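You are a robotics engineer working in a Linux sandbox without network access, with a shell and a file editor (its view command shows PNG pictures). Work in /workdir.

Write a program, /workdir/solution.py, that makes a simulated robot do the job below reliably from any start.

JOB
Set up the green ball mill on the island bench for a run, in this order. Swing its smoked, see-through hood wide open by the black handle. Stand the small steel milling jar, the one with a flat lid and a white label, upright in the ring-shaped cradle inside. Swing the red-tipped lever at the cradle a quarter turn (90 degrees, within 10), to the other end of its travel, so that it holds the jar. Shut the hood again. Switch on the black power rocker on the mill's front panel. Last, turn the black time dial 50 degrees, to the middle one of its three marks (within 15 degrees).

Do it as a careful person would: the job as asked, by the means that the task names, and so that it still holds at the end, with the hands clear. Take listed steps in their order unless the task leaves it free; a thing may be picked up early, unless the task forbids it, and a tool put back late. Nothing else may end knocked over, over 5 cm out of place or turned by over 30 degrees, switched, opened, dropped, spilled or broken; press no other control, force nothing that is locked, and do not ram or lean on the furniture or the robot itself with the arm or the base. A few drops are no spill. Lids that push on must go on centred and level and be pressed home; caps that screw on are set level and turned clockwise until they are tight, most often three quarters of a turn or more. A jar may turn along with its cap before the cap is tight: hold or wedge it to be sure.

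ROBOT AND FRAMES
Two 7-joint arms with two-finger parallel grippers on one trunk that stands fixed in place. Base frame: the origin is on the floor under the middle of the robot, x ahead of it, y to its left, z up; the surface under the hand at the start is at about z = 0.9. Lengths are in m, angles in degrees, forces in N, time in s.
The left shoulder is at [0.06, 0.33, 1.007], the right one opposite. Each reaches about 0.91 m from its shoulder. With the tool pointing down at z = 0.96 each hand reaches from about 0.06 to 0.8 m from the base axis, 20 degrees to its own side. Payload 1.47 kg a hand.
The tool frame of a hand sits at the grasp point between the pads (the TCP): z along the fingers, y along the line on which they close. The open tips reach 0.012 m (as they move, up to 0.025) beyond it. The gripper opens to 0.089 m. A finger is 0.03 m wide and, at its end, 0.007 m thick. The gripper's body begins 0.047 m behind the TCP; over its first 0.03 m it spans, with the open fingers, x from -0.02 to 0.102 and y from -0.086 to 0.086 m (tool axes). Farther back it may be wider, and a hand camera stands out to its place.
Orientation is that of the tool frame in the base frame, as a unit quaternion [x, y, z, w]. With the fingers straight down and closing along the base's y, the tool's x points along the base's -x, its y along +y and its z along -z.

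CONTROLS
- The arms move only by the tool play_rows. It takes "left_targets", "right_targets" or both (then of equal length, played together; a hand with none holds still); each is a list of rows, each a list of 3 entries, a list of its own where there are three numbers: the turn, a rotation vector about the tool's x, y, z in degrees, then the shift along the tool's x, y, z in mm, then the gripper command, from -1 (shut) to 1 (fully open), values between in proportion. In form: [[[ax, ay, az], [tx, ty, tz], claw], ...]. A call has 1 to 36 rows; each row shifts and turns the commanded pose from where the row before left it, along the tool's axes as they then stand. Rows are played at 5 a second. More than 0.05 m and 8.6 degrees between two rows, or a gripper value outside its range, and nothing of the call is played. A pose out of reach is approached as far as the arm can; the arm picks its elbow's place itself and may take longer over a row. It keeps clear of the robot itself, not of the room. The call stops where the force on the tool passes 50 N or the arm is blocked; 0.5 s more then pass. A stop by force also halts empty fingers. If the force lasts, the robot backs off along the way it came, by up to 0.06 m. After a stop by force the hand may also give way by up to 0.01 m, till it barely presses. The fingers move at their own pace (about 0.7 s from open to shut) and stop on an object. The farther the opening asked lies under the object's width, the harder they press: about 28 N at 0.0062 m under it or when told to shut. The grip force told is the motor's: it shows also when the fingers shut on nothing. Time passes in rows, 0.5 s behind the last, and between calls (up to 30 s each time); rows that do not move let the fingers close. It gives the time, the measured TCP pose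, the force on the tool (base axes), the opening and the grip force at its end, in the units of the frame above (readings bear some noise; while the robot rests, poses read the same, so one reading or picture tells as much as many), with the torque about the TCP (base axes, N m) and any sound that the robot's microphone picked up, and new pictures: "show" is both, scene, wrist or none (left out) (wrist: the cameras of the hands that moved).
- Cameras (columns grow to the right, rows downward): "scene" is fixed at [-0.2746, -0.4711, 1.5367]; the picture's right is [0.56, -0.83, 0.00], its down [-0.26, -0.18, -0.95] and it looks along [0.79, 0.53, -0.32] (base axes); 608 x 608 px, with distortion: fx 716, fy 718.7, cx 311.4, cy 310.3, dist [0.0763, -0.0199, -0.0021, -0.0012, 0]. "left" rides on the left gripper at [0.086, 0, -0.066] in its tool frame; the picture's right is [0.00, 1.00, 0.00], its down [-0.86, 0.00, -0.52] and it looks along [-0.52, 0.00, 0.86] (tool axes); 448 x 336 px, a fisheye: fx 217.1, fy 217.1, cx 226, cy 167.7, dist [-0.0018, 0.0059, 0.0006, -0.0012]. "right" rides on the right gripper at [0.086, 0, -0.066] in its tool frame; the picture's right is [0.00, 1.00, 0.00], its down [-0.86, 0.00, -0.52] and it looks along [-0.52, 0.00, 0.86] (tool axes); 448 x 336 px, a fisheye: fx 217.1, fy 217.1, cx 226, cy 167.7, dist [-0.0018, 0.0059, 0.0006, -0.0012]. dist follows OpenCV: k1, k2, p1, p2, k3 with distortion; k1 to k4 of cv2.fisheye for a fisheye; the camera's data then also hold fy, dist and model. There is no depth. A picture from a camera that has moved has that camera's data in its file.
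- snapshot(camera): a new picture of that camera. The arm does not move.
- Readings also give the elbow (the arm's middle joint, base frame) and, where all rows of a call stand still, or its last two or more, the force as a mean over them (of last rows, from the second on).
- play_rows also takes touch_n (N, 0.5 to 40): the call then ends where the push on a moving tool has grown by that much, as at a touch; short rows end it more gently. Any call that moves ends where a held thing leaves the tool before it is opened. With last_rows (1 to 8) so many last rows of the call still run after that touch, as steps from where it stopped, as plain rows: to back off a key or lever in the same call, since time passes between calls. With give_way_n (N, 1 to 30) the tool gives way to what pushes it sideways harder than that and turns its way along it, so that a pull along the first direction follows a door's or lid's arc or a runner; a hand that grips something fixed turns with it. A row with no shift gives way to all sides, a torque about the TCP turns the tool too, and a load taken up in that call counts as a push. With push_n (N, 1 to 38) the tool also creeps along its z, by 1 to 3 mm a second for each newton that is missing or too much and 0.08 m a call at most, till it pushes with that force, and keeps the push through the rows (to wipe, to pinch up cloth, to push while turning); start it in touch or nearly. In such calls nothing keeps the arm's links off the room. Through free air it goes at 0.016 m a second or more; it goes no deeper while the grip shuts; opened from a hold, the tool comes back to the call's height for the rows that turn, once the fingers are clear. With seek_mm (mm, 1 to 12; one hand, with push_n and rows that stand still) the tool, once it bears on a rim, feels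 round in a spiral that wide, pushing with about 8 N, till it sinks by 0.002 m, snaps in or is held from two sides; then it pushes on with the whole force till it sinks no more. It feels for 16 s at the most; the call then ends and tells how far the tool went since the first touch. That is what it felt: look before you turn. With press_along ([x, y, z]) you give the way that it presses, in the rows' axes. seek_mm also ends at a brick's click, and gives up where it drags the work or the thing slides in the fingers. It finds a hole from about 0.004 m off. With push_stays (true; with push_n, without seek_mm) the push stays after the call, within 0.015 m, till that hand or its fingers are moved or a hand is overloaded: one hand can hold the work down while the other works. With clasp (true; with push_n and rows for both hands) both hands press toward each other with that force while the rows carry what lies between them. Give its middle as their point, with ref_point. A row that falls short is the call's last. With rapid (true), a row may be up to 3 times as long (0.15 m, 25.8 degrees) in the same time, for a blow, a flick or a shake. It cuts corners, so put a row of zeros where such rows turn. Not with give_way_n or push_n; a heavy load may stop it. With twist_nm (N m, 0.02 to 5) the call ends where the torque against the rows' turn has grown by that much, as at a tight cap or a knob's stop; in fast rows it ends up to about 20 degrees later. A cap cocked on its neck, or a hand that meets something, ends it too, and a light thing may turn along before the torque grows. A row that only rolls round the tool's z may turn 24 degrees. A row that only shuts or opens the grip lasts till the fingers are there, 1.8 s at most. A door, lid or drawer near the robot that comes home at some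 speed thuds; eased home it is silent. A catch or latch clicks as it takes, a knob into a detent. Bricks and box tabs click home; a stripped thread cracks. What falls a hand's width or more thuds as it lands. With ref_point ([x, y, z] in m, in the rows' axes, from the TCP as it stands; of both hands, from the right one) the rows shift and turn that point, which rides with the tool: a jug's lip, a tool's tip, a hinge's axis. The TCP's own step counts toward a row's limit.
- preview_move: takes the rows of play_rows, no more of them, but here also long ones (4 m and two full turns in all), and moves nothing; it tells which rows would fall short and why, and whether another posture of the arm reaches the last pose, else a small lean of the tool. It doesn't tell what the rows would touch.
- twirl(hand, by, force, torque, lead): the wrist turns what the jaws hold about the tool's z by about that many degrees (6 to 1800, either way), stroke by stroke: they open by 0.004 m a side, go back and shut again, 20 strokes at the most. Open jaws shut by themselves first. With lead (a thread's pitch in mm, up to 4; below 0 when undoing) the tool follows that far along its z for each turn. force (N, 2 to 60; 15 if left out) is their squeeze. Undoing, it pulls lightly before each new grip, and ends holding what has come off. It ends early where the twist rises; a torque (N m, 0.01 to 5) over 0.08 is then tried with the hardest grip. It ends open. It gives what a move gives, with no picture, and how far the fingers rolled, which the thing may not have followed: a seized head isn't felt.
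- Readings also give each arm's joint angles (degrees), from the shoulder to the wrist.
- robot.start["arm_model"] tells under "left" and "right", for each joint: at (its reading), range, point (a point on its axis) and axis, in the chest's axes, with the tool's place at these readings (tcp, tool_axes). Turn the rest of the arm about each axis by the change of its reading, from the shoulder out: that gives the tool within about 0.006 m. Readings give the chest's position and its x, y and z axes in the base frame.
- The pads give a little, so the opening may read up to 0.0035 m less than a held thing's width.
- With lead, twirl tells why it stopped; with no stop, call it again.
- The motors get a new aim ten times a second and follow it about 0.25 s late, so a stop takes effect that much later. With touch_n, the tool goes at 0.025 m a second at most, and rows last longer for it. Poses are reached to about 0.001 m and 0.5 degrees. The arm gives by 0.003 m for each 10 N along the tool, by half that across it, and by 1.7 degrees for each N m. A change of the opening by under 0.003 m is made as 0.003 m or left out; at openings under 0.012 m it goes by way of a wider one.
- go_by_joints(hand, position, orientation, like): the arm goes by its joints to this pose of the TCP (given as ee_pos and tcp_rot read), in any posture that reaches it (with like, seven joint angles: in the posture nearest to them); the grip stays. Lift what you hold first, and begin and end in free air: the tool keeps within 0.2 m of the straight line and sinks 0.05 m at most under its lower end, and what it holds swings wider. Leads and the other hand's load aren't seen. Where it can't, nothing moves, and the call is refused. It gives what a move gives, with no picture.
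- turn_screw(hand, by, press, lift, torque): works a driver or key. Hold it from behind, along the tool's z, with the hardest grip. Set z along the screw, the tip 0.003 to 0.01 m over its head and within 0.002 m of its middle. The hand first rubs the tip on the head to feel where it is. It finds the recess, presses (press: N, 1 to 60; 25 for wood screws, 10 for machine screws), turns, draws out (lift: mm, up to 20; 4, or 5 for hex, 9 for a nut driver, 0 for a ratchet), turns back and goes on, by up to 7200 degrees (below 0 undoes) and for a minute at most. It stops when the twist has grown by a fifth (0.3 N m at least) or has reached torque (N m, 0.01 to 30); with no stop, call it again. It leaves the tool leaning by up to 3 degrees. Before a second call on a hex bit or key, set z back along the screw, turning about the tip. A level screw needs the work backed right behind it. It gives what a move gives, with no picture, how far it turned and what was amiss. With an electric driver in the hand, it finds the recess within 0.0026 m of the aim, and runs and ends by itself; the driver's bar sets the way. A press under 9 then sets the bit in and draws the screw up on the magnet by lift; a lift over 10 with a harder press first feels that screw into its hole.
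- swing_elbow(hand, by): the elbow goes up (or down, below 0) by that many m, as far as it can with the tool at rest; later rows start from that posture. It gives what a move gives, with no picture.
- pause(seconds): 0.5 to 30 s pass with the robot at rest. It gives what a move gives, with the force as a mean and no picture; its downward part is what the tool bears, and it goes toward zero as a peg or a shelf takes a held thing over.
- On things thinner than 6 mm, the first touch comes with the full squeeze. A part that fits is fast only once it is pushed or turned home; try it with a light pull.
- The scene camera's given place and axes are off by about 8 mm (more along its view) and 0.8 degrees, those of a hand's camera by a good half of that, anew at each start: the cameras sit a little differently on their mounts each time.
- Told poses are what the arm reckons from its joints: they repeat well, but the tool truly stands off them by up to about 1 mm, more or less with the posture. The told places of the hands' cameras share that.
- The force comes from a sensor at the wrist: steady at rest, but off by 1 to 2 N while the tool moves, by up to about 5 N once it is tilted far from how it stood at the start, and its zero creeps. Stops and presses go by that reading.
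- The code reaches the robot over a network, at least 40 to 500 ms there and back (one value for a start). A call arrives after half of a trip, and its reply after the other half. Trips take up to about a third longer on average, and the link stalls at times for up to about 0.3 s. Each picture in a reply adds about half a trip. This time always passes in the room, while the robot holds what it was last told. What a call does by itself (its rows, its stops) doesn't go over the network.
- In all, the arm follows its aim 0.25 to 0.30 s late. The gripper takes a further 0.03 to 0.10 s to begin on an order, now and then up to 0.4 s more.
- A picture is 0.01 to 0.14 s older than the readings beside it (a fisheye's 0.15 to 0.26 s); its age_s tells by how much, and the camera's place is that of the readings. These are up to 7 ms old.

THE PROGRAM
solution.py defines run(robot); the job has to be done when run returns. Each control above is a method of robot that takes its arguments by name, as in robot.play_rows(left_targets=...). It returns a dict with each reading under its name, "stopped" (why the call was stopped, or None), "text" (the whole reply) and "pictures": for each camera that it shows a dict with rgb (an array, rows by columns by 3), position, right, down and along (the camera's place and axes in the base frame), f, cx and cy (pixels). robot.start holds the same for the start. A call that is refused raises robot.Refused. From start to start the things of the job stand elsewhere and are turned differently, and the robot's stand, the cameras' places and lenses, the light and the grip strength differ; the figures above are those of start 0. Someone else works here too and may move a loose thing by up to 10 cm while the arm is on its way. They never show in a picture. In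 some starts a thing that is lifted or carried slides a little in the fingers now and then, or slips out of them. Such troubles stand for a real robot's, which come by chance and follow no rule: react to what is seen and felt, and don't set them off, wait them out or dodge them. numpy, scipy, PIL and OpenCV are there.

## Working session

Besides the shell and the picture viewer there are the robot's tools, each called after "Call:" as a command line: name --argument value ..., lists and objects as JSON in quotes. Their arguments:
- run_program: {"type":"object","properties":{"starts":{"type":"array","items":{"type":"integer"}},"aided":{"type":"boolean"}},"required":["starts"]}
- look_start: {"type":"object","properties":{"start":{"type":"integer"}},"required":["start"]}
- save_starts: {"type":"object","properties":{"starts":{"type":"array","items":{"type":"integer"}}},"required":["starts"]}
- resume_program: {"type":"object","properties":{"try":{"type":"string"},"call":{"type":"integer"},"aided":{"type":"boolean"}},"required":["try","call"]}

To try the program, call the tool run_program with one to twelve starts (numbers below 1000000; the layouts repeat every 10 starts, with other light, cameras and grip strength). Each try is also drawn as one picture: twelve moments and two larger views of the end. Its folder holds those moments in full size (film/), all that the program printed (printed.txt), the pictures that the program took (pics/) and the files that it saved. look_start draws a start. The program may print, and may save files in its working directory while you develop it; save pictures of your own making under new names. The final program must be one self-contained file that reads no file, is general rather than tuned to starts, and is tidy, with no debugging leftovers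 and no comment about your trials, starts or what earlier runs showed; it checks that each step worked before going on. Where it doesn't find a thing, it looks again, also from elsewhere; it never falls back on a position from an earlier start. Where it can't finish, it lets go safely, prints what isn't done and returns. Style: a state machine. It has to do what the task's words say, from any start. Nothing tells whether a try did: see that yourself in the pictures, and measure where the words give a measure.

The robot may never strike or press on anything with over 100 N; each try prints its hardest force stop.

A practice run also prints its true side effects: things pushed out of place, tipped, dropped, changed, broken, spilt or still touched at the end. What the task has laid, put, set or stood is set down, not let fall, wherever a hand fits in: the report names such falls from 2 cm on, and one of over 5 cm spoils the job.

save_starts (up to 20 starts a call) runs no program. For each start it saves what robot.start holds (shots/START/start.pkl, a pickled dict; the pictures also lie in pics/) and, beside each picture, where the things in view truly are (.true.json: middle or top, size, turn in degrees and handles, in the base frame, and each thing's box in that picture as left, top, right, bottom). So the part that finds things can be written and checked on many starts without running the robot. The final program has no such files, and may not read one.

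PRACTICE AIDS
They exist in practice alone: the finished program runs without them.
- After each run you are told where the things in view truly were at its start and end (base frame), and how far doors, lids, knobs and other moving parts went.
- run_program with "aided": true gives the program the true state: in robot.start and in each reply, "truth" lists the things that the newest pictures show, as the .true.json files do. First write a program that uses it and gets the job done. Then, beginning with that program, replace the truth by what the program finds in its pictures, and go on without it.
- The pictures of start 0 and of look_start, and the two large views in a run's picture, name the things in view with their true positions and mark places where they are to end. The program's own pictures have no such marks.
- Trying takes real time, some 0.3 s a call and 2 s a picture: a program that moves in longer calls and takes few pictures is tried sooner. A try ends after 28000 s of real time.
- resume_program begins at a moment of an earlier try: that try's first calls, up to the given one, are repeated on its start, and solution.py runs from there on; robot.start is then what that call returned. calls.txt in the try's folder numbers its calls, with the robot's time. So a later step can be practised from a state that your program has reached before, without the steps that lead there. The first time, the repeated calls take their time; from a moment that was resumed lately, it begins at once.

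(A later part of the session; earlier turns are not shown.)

```bash
cd /workdir && wc -l dev/core.py && cat dev/core.py | sed -n 1,620p
```

```text
1166 dev/core.py
"""Set up the ball mill for a run: hood, jar, lever, hood, power rocker, time dial.

The hand cameras do all the looking. The mill is found by the edges of its front
panel, seen from several sides, which also tells how the camera sits on its mount.
From then on poses are in the mill's frame: the origin is the middle of the hood's
hinge, x runs from the front panel to the back, y to the left and z up.
Lengths are in m, angles in degrees, forces in N.
"""
from collections import Counter, namedtuple
from enum import Enum
from itertools import product

import cv2
import numpy as np
from scipy.ndimage import gaussian_filter1d
from scipy.optimize import least_squares
from scipy.spatial.transform import Rotation

# ---------------------------------------------------------------- geometry

X, Y, Z = np.eye(3)
Pose = namedtuple("Pose", "position axes")
Outline = namedtuple("Outline", "points tangents outward")
Jar = namedtuple("Jar", "middle axis")  # the axis runs from the foot to the lid
Grip = namedtuple("Grip", "pitch yaw opening")


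def vec(*values):
    return np.array(values, float)


def unit(v):
    return v / (np.linalg.norm(v, axis=-1, keepdims=True) + 1e-12)


def dot(a, b):
    return np.sum(a * b, axis=-1)


def ramp(value, low, high):
    return np.clip((value - low) / (high - low), 0, 1)


def rot(axis, angle):
    return Rotation.from_rotvec(axis * np.radians(angle)).as_matrix()


def turn_between(a, b):
    """Rotation vector in degrees that takes axes a to axes b, in the axes a."""
    return Rotation.from_matrix(a.T @ b).as_rotvec(degrees=True)


def aim(pitch, yaw=0.0, roll=0.0):
    """Tool axes with the fingers pitched down from +x; at roll 0 the camera is on top."""
    return rot(Z, yaw) @ rot(Y, pitch) @ np.column_stack([Z, -Y, X]) @ rot(Z, roll)


def backed(pose, distance, up=0.0):
    return Pose(pose.position - distance * pose.axes[:, 2] + up * Z, pose.axes)


def cut_up(way, step, turn):
    """The poses of a way, with more between them so that no step or turn is longer."""
    poses = way[:1]
    for start, end in zip(way, way[1:]):
        shift, twist = end.position - start.position, turn_between(start.axes, end.axes)
        count = max(1, int(np.ceil(max(np.linalg.norm(shift) / step, np.linalg.norm(twist) / turn))))
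        poses += [Pose(start.position + share * shift, start.axes @ rot(twist, share))
                  for share in np.arange(1, count + 1) / count]
    return poses


def in_frame(frame, pose):
    """A pose of the base frame as seen from frame = (x, y, z, yaw)."""
    axes = rot(Z, frame[3])
    return Pose((pose.position - frame[:3]) @ axes, axes.T @ pose.axes)


def grid(*ranges):
    return np.stack(np.meshgrid(*ranges, indexing="ij"), -1).reshape(-1, len(ranges))


def circle(middle, radius, a, b, count):
    angles = np.linspace(0, 2 * np.pi, count, endpoint=False)[:, None]
    radial = np.cos(angles) * a + np.sin(angles) * b
    return Outline(middle + radius * radial, np.cos(angles) * b - np.sin(angles) * a, radial)


def segment(start, end, outward, count):
    points = np.linspace(start, end, count + 2)[1:-1]
    return Outline(points, np.tile(unit(end - start), (count, 1)), np.tile(outward, (count, 1)))


def joined(outlines):
    return Outline(*map(np.concatenate, zip(*outlines)))


def picked(outline, which):
    return Outline(*(part[which] for part in outline))


# ---------------------------------------------------------------- the things' build

BENCH_HEIGHT = 0.9  # base frame, roughly
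BENCH_Z, DECK_Z = -0.14, 0.0
BENCH_EDGE_X, MILL_FOOT_X, DECK_FRONT_X, MILL_HALF_WIDTH = -0.42, -0.293, -0.225, 0.21

PANEL_SLOPE = 31.1
PANEL_MIDDLE = vec(-0.263, 0, -0.062)
PANEL_RIGHT, PANEL_UP, PANEL_OUT = -Y, rot(Y, PANEL_SLOPE) @ Z, rot(Y, PANEL_SLOPE) @ -X

HANDLE = vec(-0.25, 0, 0.06)
HANDLE_WIDTHS = (0.006, 0.014)  # what the jaws read on it
HOOD_OPEN = 80.0

CRADLE = vec(-0.122, 0, 0.004)  # middle of its floor
CRADLE_DEPTH, CRADLE_RADIUS, CRADLE_WALL = 0.030, 0.023, 0.008
LEVER_PIVOT = vec(-0.122, -0.05, 0.071)
LEVER_SET = 90.0

DIAL_RIGHT, DIAL_HEIGHT, DIAL_WIDTHS, DIAL_TURN = 0.11, 0.022, (0.018, 0.028), 50.0
ROCKER_RIGHT, ROCKER_ON_UP, ROCKER_HEIGHT = -0.10, 0.016, 0.011

JAR_HEIGHT, JAR_RADIUS, JAR_WIDTHS = 0.058, 0.021, (0.034, 0.062)
JAR_PARTS = ((-0.028, 0.0155, 0.019), (0.0155, 0.0285, 0.021))  # body and lid as they show: from, to, radius

# Boxes (low corner, high corner) that the hand stays out of while the hood is open.
KEEP_OUT = np.array([
    [(-1.000, -1.000, -1.000), (1.000, 1.000, BENCH_Z)],   # bench
    [(-0.275, 0.085, -0.072), (-0.250, 0.115, -0.035)],    # rocker
    [(-0.290, -0.185, -0.075), (-0.250, -0.095, -0.038)],  # dial and start button
    [(-0.153, -0.031, 0.000), (-0.030, 0.031, 0.035)],     # cradle
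    [(-0.186, -0.060, 0.000), (-0.108, -0.040, 0.079)],    # lever
    [(-0.040, -0.175, 0.000), (0.100, 0.175, 0.260)],      # open hood
    [(-0.245, 0.315, -0.140), (0.100, 0.700, -0.045)],     # neighbour on the left: base,
    [(-0.190, 0.330, -0.140), (0.100, 0.700, 0.400)],      # frame,
    [(-0.285, 0.410, -0.110), (-0.240, 0.470, -0.055)],    # valve
    [(-0.295, 0.345, 0.110), (-0.150, 0.375, 0.235)],      # and handle
    [(-0.300, -0.700, -0.140), (0.100, -0.360, 0.200)],    # neighbour on the right
])

FULL_OPENING = 0.089
FINGER_HALF_WIDTH = 0.015


def on_panel(right, up, out):
    return (PANEL_MIDDLE + np.multiply.outer(right, PANEL_RIGHT)
            + np.multiply.outer(up, PANEL_UP) + np.multiply.outer(out, PANEL_OUT))


def panel_rectangle(half_width, bottom, top, out, sign, counts):
    """A rectangle on the panel; 'outward' points to its brighter side."""
    corners = [on_panel(r * half_width, u, out) for r, u in ((-1, bottom), (1, bottom), (1, top), (-1, top))]
    normals = (-PANEL_UP, PANEL_RIGHT, PANEL_UP, -PANEL_RIGHT)
    return joined(segment(corners[i], corners[(i + 1) % 4], sign * normals[i], counts[i % 2]) for i in range(4))


PANEL_EDGES = joined([panel_rectangle(0.0598, -0.0112, 0.0147, 0.0041, -1, (20, 6)),    # display
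                      panel_rectangle(0.2002, -0.0515, 0.0551, 0.0016, 1, (36, 12))])   # dark face


def tip_reach(opening):
    """How far the finger tips stand out beyond the grasp point."""
    return 0.025 - 0.013 * (opening / FULL_OPENING) ** 3


def hand_points(opening):
    """Points all over the gripper, in the tool frame."""
    tip = tip_reach(opening)
    fingers = [(x, side * (opening / 2 + bulge), tip - back)
               for x in (-FINGER_HALF_WIDTH, FINGER_HALF_WIDTH) for side in (-1, 1)
               for back, bulge in ((0, 0.007), (0.015, 0.010), (0.03, 0.016), (0.045, 0.026), (0.06, 0.036))]
    body = grid((-0.02, 0.02), np.linspace(-1, 1, 7) * (opening / 2 + 0.04), (-0.047, -0.077, -0.11))
    camera = grid((0.05, 0.08, 0.115), (-0.03, 0, 0.03), (-0.047, -0.075, -0.10))
    back = grid((-0.058,), (-0.03, 0, 0.03), (-0.075, -0.115))
    wrist = [circle(-behind * Z, 0.05, X, Y, 8).points for behind in (0.15, 0.19, 0.23)]
    return np.vstack([fingers, body, camera, back, *wrist])


def room_at(points):
    """How far each point is from the bench, the mill and its neighbours."""
    x, y, z = points.T
    mill = np.max([(points - PANEL_MIDDLE) @ PANEL_OUT - 0.003, np.abs(y) - MILL_HALF_WIDTH,
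                   z - DECK_Z, MILL_FOOT_X - x], axis=0)
    boxes = np.maximum(KEEP_OUT[:, 0] - points[:, None], points[:, None] - KEEP_OUT[:, 1]).max(-1)
    return np.minimum(mill, boxes.min(-1))


def room_for_hand(way, opening):
    """The least room that the hand has on its way through these poses."""
    points = hand_points(opening)
    return min(room_at(pose.position + points @ pose.axes.T).min() for pose in cut_up(way, 0.02, 12))


def over_deck(point):
    return (point[..., 0] > DECK_FRONT_X) & (np.abs(point[..., 1]) < MILL_HALF_WIDTH)


def support_under(point):
    """The height of the cradle's rim, the deck or the bench, whichever lies under the point."""
    on_rim = np.linalg.norm(point[..., :2] - CRADLE[:2], axis=-1) < CRADLE_RADIUS + CRADLE_WALL
    return np.where(on_rim, CRADLE[2] + CRADLE_DEPTH, np.where(over_deck(point), DECK_Z, BENCH_Z))


# ---------------------------------------------------------------- pictures

class View:
    """One fisheye picture of a hand camera, with the place it was taken from."""

    def __init__(self, picture, tool, opening):
        self.rgb = np.asarray(picture["rgb"], np.float32)
        self.log = cv2.GaussianBlur(np.log(self.rgb + 8), (0, 0), 0.9)
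        self.focal = vec(picture["f"], picture.get("fy", picture["f"]))
        self.centre = vec(picture["cx"], picture["cy"])
        self.distortion = np.r_[picture["dist"][3::-1], 1.0]
        axes = np.column_stack([picture["right"], picture["down"], picture["along"]])
        self.told = Pose(vec(*picture["position"]), Rotation.from_matrix(axes).as_matrix())
        self.tool, self.opening = tool, opening

    def place(self, frame, mount):
        """Express the view in a frame; mount is the camera's shift and turn (radians) on the hand."""
        position, axes = self.told
        camera = Pose(position + axes @ mount[:3], axes @ Rotation.from_rotvec(mount[3:]).as_matrix())
        self.eye, self.axes = in_frame(frame, camera)
        self.hand = in_frame(frame, self.tool)
        return self

    def project(self, points):
        local = (points - self.eye) @ self.axes
        across = np.hypot(local[..., 0], local[..., 1]) + 1e-12
        angle = np.arctan2(across, local[..., 2])
        scale = angle * np.polyval(self.distortion, angle * angle) / across
        return local[..., :2] * scale[..., None] * self.focal + self.centre

    def sees(self, points):
        """Which points lie in the picture and not behind the gripper."""
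        pixels = self.project(points)
        seen = (np.all((pixels > 4) & (pixels < vec(*self.rgb.shape[1::-1]) - 5), axis=-1)
                & (np.linalg.norm((pixels - self.centre) / self.focal, axis=-1) < 1.02))
        eye = (self.eye - self.hand.position) @ self.hand.axes
        rays = (points - self.eye) @ self.hand.axes
        for face in (FINGER_HALF_WIDTH + 0.002, 0, -FINGER_HALF_WIDTH):
            share = (face - eye[0]) / np.minimum(rays[..., 0], -1e-9)
            aside = np.abs(eye[1] + share * rays[..., 1]) - self.opening / 2
            behind = tip_reach(self.opening) + 0.003 - eye[2] - share * rays[..., 2]
            finger = (behind > 0) & (aside > -0.002) & (aside < 0.009 + 0.55 * behind)
            seen &= ~((share < 1) & (finger | (eye[2] + share * rays[..., 2] < -0.04)))
        return seen

    @staticmethod
    def read(image, pixels):
        flat = pixels.reshape(-1, 2).astype(np.float32)
        padded = np.pad(flat, ((0, -len(flat) % 1024), (0, 0))).reshape(-1, 1024, 2)
        values = cv2.remap(image, padded, None, cv2.INTER_LINEAR, borderMode=cv2.BORDER_REPLICATE)
        return values.reshape(-1, 3)[:len(flat)].reshape(pixels.shape[:-1] + (3,))

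    def colour(self, points):
        """Logarithm of red, green and blue where the points show."""
        return self.read(self.log, self.project(points))

    def brightness(self, points):
        return self.colour(points).mean(-1)

    def edges(self, outline, reach, brighter_outside):
        """Look across an outline for the nearest strong edges, up to reach pixels away.

        Gives their pixels, the directions of search, and where an edge was found.
        """
        pixels = self.project(outline.points)
        along = unit(self.project(outline.points + 1e-4 * outline.tangents) - pixels)
        normal = along[:, ::-1] * (-1, 1)
        normal *= np.sign(dot(normal, self.project(outline.points + 1e-4 * outline.outward) - pixels))[:, None]
        steps = np.arange(-reach - 1, reach + 1.01, 0.25)
        track = pixels[:, None] + normal[:, None] * steps[:, None]
        profile = np.mean([self.read(self.rgb, track + k * along[:, None]) for k in (-1, 0, 1)], axis=0)
        slope = 4 * gaussian_filter1d(profile, 3, axis=1, order=1, mode="nearest")
        strength = slope.mean(-1) if brighter_outside else np.sqrt(np.mean(slope ** 2, axis=-1))
        best = 4 + (strength * np.exp(-0.5 * (steps / reach) ** 2))[:, 4:-4].argmax(1)
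        rows = np.arange(len(best))
        best += np.stack([strength[rows, best + k] for k in range(-3, 4)]).argmax(0) - 3
        before, peak, after = (strength[rows, best + k] for k in (-1, 0, 1))
        shift = steps[best] + 0.125 * (before - after) / np.minimum(before - 2 * peak + after, -1e-6)
        found = (peak >= before) & (peak >= after) & (peak > 0.8 + 0.015 * profile.mean((1, 2)))
        return pixels + normal * shift[:, None], normal, found & self.sees(outline.points)


# ---------------------------------------------------------------- seeing the mill

def search_mill(view):
    """Rough frame of the mill from one picture, and how well the panel matches (0 to 1)."""
    view.place(np.zeros(4), np.zeros(6))
    sparse = picked(PANEL_EDGES, slice(None, None, 2))
    origins = grid(np.arange(0.55, 0.95, 0.006), np.arange(-0.4, 0.35, 0.006), [BENCH_HEIGHT - BENCH_Z])
    best = (0.0, None)
    for yaw in np.arange(-24, 25, 3):
        axes = rot(Z, yaw)
        display = origins + axes @ PANEL_MIDDLE
        contrast = view.brightness(display) - view.brightness(display - axes @ PANEL_UP * 0.03)
        likely = origins[(contrast > 0.3) & view.sees(display)]
        if len(likely):
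            points, step = likely[:, None] + sparse.points @ axes.T, 0.006 * sparse.outward @ axes.T
            rise = view.brightness(points + step) - view.brightness(points - step)
            scores = (np.tanh(rise / 0.4) * view.sees(points)).mean(1)
            if scores.max() > best[0]:
                best = (scores.max(), np.r_[likely[scores.argmax()], yaw])
    return best[1], best[0]


def fit_panel(views, frame, mount, frame_known=False):
    """Adjust the mill's frame and the camera's mount till the panel's edges fit all views.

    Gives both, and the share of the edges that agree in the worst view.
    """
    expected = np.r_[frame if frame_known else (*frame[:2], BENCH_HEIGHT - BENCH_Z, frame[3]), np.zeros(7)]
    spread = np.r_[(1e-4, 1e-4, 1e-4, 0.01) if frame_known else (0.1, 0.1, 0.004, 20),
                   0.004, 0.004, 0.008, 0.012, 0.012, 0.012, 1.0]
    values = np.r_[frame, mount, 0.0]

    def misses(trial, sightings):
        return [(dot(view.place(trial[:4], trial[4:10]).project(PANEL_EDGES.points) - pixels, normal)
                 - trial[10])[found] for view, (pixels, normal, found) in zip(views, sightings)]

    for reach in (14, 8, 4, 2, 2):
        sightings = [view.place(values[:4], values[4:10]).edges(PANEL_EDGES, reach, True) for view in views]
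        scale = reach / 4

        def residuals(trial):
            miss = np.concatenate(misses(trial, sightings))
            return np.r_[miss / (1 + (miss / scale) ** 2) ** 0.375, (trial - expected) / spread]

        values = least_squares(residuals, values, x_scale=np.minimum(spread, 1)).x
    shares = [np.sum(np.abs(miss) < 1) / max(view.sees(PANEL_EDGES.points).sum(), 60)
              for view, miss in zip(views, misses(values, sightings))]
    return values[:4], values[4:10], min(shares)


def hood_angle(view):
    """The hood's angle by its black handle, or None if the handle doesn't show."""
    angles = np.arange(-4, HOOD_OPEN + 4, 0.25)
    bar = HANDLE + np.outer(np.linspace(-0.03, 0.03, 13), Y)
    points = np.array([bar @ rot(Y, angle).T for angle in angles])
    beside = 0.0075 * unit(np.cross(points - view.eye, Y))
    inside = np.mean([view.brightness(points + k * beside) for k in (-0.3, 0, 0.3)], axis=0)
    darker = np.minimum(view.brightness(points + beside), view.brightness(points - beside)) - inside
    scores = (np.tanh(darker / 0.25) * view.sees(points)).mean(1)
    return angles[scores.argmax()] if scores.max() > 0.2 else None


def lever_angle(view):
    """The lever's angle by its red tip, or None if no red shows."""
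    angles = np.arange(-30, 121, 1.0)
    arm = np.outer(np.linspace(0.040, 0.054, 8), -X)
    colour = view.colour(np.array([LEVER_PIVOT + arm @ rot(Z, -angle).T for angle in angles]))
    red = ramp(colour[..., 0] - colour[..., 1], 0.3, 0.6).mean(1)
    return np.average(angles, weights=red) if red.sum() > 8 else None


def empty_cradle(view):
    """The middle of the cradle's floor, or None unless its open ring is seen."""
    middle = CRADLE.copy()
    for reach in (6, 3, 2):
        ring = circle(middle + CRADLE_DEPTH * Z, CRADLE_RADIUS, X, Y, 48)
        pixels, normal, found = view.edges(ring, reach, True)
        if found.sum() < 24:
            return None
        fit = least_squares(lambda s: dot(view.project(ring.points + (*s, 0)) - pixels, normal)[found],
                            np.zeros(2), loss="soft_l1", f_scale=0.5, x_scale=0.001)
        middle[:2] += fit.x
    return middle if np.sum(np.abs(fit.fun) < 1.2) > 28 else None


def display_lit(view):
    """Whether there is writing on the display, as there is while the power is on."""
    spots = grid(np.linspace(-0.05, 0.05, 80), np.linspace(-0.006, 0.010, 14))
    values = view.brightness(on_panel(spots[:, 0], spots[:, 1], 0.004))
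    return np.mean(values < np.percentile(values, 75) - 0.25) > 0.04


def pointer_angle(view):
    """The angle of the dial's white line, clockwise from the middle mark, or None."""
    steps = np.arange(-0.0115, 0.0116, 0.0004)
    right, up = np.meshgrid(steps, steps)
    values = view.brightness(on_panel(DIAL_RIGHT + right, up, DIAL_HEIGHT))
    on_knob = np.hypot(right, up) < 0.0115
    dark, bright = np.median(values[on_knob]), values[np.hypot(right, up) < 0.008].max()
    if bright - dark < 0.4:
        return None
    labels = cv2.connectedComponents((on_knob & (values > (dark + bright) / 2)).astype(np.uint8))[1]
    line = np.column_stack([right.ravel(), up.ravel()])[(labels == labels[values == bright][0]).ravel()]
    direction = np.linalg.eigh(np.cov(line.T))[1][:, 1]
    return np.degrees(np.arctan2(*direction * np.sign(direction @ line.mean(0))))


def bench_colour(views):
    """The bench's usual colour in front of the mill, as this camera renders it."""
    spots = grid(np.linspace(BENCH_EDGE_X + 0.02, MILL_FOOT_X - 0.04, 8), np.linspace(-0.2, 0.3, 40), [BENCH_Z])
    return np.median(np.vstack([view.colour(spots)[view.sees(spots)] for view in views]), axis=0)


# ---------------------------------------------------------------- seeing the jar

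def hits_jar(jar, eye, points):
    """Whether the sight lines through the points meet the jar."""
    rays, start = unit(points - eye), eye - jar.middle
    rate = rays @ jar.axis
    rate = np.where(np.abs(rate) < 1e-6, 1e-6, rate)
    flat_rays, flat_start = rays - np.outer(rate, jar.axis), start - (start @ jar.axis) * jar.axis
    nearest = -(flat_rays @ flat_start) / (dot(flat_rays, flat_rays) + 1e-12)
    hit = np.zeros(len(points), bool)
    for low, high, radius in JAR_PARTS:
        ends = (vec(low, high)[:, None] - start @ jar.axis) / rate
        closest = flat_start + np.clip(nearest, ends.min(0), ends.max(0))[:, None] * flat_rays
        hit |= np.linalg.norm(closest, axis=1) < radius
    return hit


def jar_outline(jar, eye):
    """The jar's silhouette as seen from the eye."""
    offset = eye - jar.middle
    side = unit(np.cross(jar.axis, offset))
    front = np.cross(side, jar.axis)
    pieces = []
    for low, high, radius in JAR_PARTS:
        ends = jar.middle + low * jar.axis, jar.middle + high * jar.axis
        pieces += [circle(end, radius, side, front, 36) for end in ends]
        lean = radius / (offset @ front + 1e-9)
        for sign in (-1, 1) if lean < 1 else ():
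            radial = lean * front + sign * np.sqrt(1 - lean ** 2) * side
            pieces.append(segment(ends[0] + radius * radial, ends[1] + radius * radial, radial,
                                  int((high - low) / 0.004)))
    points, tangents, _ = joined(pieces)
    across = unit(np.cross(tangents, points - eye))
    left, right = (hits_jar(jar, eye, points + sign * 2e-4 * across) for sign in (1, -1))
    return picked(Outline(points, tangents, np.where(left[:, None], -across, across)), left != right)


def steel_share(colour, bench):
    """How much a colour is that of bare steel: the bench's hue, and not far darker."""
    relative = colour - bench
    level = relative.mean(-1)
    tint = np.linalg.norm(relative - level[..., None], axis=-1)
    return ramp(tint, 0.17, 0.09) * ramp(level, -1.45, -1.1), level


def standing_out(view, points, outward, bench):
    """For points of a supposed silhouette: is there steel inside and something else outside?"""
    steel_inside, level_inside = steel_share(view.colour(points - 0.0035 * outward), bench)
    steel_outside, level_outside = steel_share(view.colour(points + 0.0035 * outward), bench)
    return steel_inside * np.maximum(1 - steel_outside, ramp(level_outside - level_inside, 0.03, 0.16))


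def match_jar(view, middles, axis, bench):
    """How well a jar along this axis matches at each of many places, and how much of it is in sight."""
    sight = unit(middles - view.eye)[:, None]
    side = unit(np.cross(axis, sight))
    depth, lengthwise = np.cross(side, axis), np.cross(sight, side)
    lengthwise *= np.sign(lengthwise @ axis)[..., None]
    squash = dot(depth, lengthwise)[..., None]
    angles = np.linspace(0, np.pi, 9)[:, None]
    points, outward = [], []
    for sign in (-1, 1):
        rim = np.cos(angles) * side + sign * np.sign(squash) * np.sin(angles) * depth
        points += [sign * JAR_HEIGHT / 2 * axis + JAR_RADIUS * rim,
                   np.outer((-0.015, 0, 0.015), axis) + sign * JAR_RADIUS * side]
        outward += [unit(np.cos(angles) * np.abs(squash) * side + sign * np.sin(angles) * lengthwise),
                    np.repeat(sign * side, 3, axis=1)]
    points, outward = middles[:, None] + np.concatenate(points, 1), np.concatenate(outward, 1)
    seen = view.sees(points) & ~behind_mill(view.eye, points)
    return (standing_out(view, points, outward, bench) * seen).mean(1), seen.mean(1)


def behind_mill(eye, points):
    """Whether the mill's body lies between the eye and the points."""
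    normals = np.array([PANEL_OUT, Y, -Y, Z, X])
    limits = vec(PANEL_MIDDLE @ PANEL_OUT, MILL_HALF_WIDTH, MILL_HALF_WIDTH, DECK_Z - 0.003, 0.02)
    rates = (points - eye) @ normals.T + 1e-12
    crossings = (limits - normals @ eye) / rates
    return np.where(rates < 0, crossings, 0).max(-1) < np.where(rates > 0, crossings, 1).min(-1).clip(max=1)


def stands(axis):
    """Whether a jar with this axis stands, on its foot or on its lid."""
    return abs(axis[2]) > 0.7


def rise(axis):
    """How high a resting jar's middle is above what bears it."""
    return JAR_HEIGHT / 2 if stands(axis) else JAR_RADIUS


def likely_places(views, bench):
    """Free places where the last view shows steel and no other view shows anything else."""
    places = grid(np.arange(BENCH_EDGE_X, -0.02, 0.004), np.arange(-0.45, 0.62, 0.004), [0.0])
    places[:, 2] = support_under(places)
    if any(empty_cradle(view) is not None for view in views):
        places = places[places[:, 2] <= DECK_Z]
    cores = places + 0.025 * Z
    likely = room_at(cores) > 0.012
    for view in views:
        shown = view.sees(cores) & ~behind_mill(view.eye, cores)
        likely &= np.where(shown, steel_share(view.colour(cores), bench)[0] > 0.5, view is not views[-1])
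    return places[likely]


def search_jar(views, bench):
    """Rough poses of a jar, one standing and two lying, at each of the few places that match best."""
    places = likely_places(views, bench)
    if not len(places):
        return []
    axes = [Z] + [rot(Z, heading) @ X for heading in range(0, 180, 20)]
    matches = [np.sum([match_jar(view, places + rise(axis) * Z, axis, bench) for view in views], axis=0)
               for axis in axes]
    scores, found = np.array([match / (seen + 0.3) for match, seen in matches]), []
    while len(found) < 9 and scores.max() > 0.3:
        near = np.linalg.norm(places - places[scores.max(0).argmax()], axis=1) < 0.04
        for k in [0, *1 + np.argsort(scores[1:, near].max(1))[-2:]]:
            found.append(Jar(places[near][scores[k, near].argmax()] + rise(axes[k]) * Z, axes[k]))
        scores[:, near] = 0
    return found


def fit_jar(views, jar, bench, freedom=(0.02, 0.02, 1e-4)):
    """Shift the jar (and turn a lying one) till its silhouette fits the views.

    Gives the jar and, for each view, the share of its silhouette that agrees.
    """
    start, values = jar, np.zeros(4)
    spread = np.r_[freedom, 30]

    def moved(points, by):
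        return (points - start.middle) @ rot(Z, by[3]).T + start.middle + by[:3]

    for reach in (0.006, 0.004, 0.002, 0.002):
        sightings = []
        for view in views:
            outline = jar_outline(jar, view.eye)
            outline = picked(outline, view.sees(outline.points) & ~behind_mill(view.eye, outline.points))
            size = np.linalg.norm(jar.middle - view.eye) / view.focal[0]
            if len(outline.points) >= 12:
                at_start = (outline.points - jar.middle) @ rot(Z, values[3]) + start.middle
                sightings.append((view, at_start, size, outline, *view.edges(outline, max(reach / size, 2), False)))

        def misses(trial):
            return [dot(view.project(moved(points, trial)) - pixels, normal) * size / 0.001
                    for view, points, size, _, pixels, normal, _ in sightings]

        def residuals(trial):
            miss = np.concatenate([[]] + [m[s[-1]] for m, s in zip(misses(trial), sightings)])
            return np.r_[miss / (1 + (miss / (300 * reach)) ** 2) ** 0.375, trial / spread]

        values = least_squares(residuals, values, x_scale=(0.001, 0.001, 0.001, 1)).x
        jar = Jar(start.middle + values[:3], rot(Z, values[3]) @ start.axis)
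    shares = dict.fromkeys(views, 0.0)
    for miss, (view, _, size, outline, _, _, found) in zip(misses(values), sightings):
        steel = steel_share(view.colour(outline.points - 0.0035 * outline.outward), bench)[0]
        shares[view] = np.mean(found * steel * ramp(np.abs(miss) / max(1, 800 * size), 2.2, 0.7))
    return jar, list(shares.values())


def spot_jar(views, bench):
    """The jar that best explains the views, or None unless each of them bears it out."""
    fits = [fit_jar(views, Jar(jar.middle, sign * jar.axis), bench)
            for jar in search_jar(views, bench) for sign in (1, -1)]
    jar, shares = max(fits, key=lambda fit: np.mean(fit[1]) + 0.05 * fit[0].axis[2], default=(None, [0]))
    return jar if shares[-1] > 0.5 and min(shares) > 0.4 else None


def jar_in_cradle(view, cradle, bench):
    seated = Jar(cradle + JAR_HEIGHT / 2 * Z, Z)
    jar, (share,) = fit_jar([view], seated, bench)
    return share > 0.55 and np.linalg.norm(jar.middle - seated.middle) < 0.007


# ---------------------------------------------------------------- arms

class Setback(Exception):
    """A step did not go as it should."""


class Arm:
    """One arm with its gripper and camera. Poses are in the frame that it is given."""

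    def __init__(self, robot, side):
        self.robot, self.side, self.reading = robot, side, robot.start
        self.frame, self.mount = np.zeros(4), np.zeros(6)
        self.opening = self.width

    def told(self, name):
        return self.reading[f"{self.side}_{name}"]

    @property
    def base_pose(self):
        return Pose(vec(*self.told("ee_pos")), Rotation.from_quat(self.told("tcp_rot")).as_matrix())

    @property
    def pose(self):
        return in_frame(self.frame, self.base_pose)

    @property
    def width(self):
        return self.told("width")

    def holds(self, widths):
        return self.opening == 0 and widths[0] < self.width < widths[1]

    def rows(self, poses):
        """The rows that lead from the first pose through the others, and one that stands still."""
        claw = float(np.clip(2 * self.opening / FULL_OPENING - 1, -1, 1))
        rows = [[turn_between(a.axes, b.axes).tolist(), (1000 * (b.position - a.position) @ a.axes).tolist(), claw]
                for a, b in zip(poses, poses[1:])]
        return {f"{self.side}_targets": rows + [[[0, 0, 0], [0, 0, 0], claw]]}

    def reaches(self, *way):
        poses = cut_up([self.pose, *way], step=0.2, turn=46)
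        return "fall short" not in self.robot.preview_move(**self.rows(poses))["text"]

    def move(self, *way, opening=None, step=0.04, turn=8.0, touch=None, since=None):
        """Go through the poses. With touch, end where the push grows by that much, and tell if it did.

        A loaded hand stands off its commanded pose; 'since' then names the pose last commanded.
```

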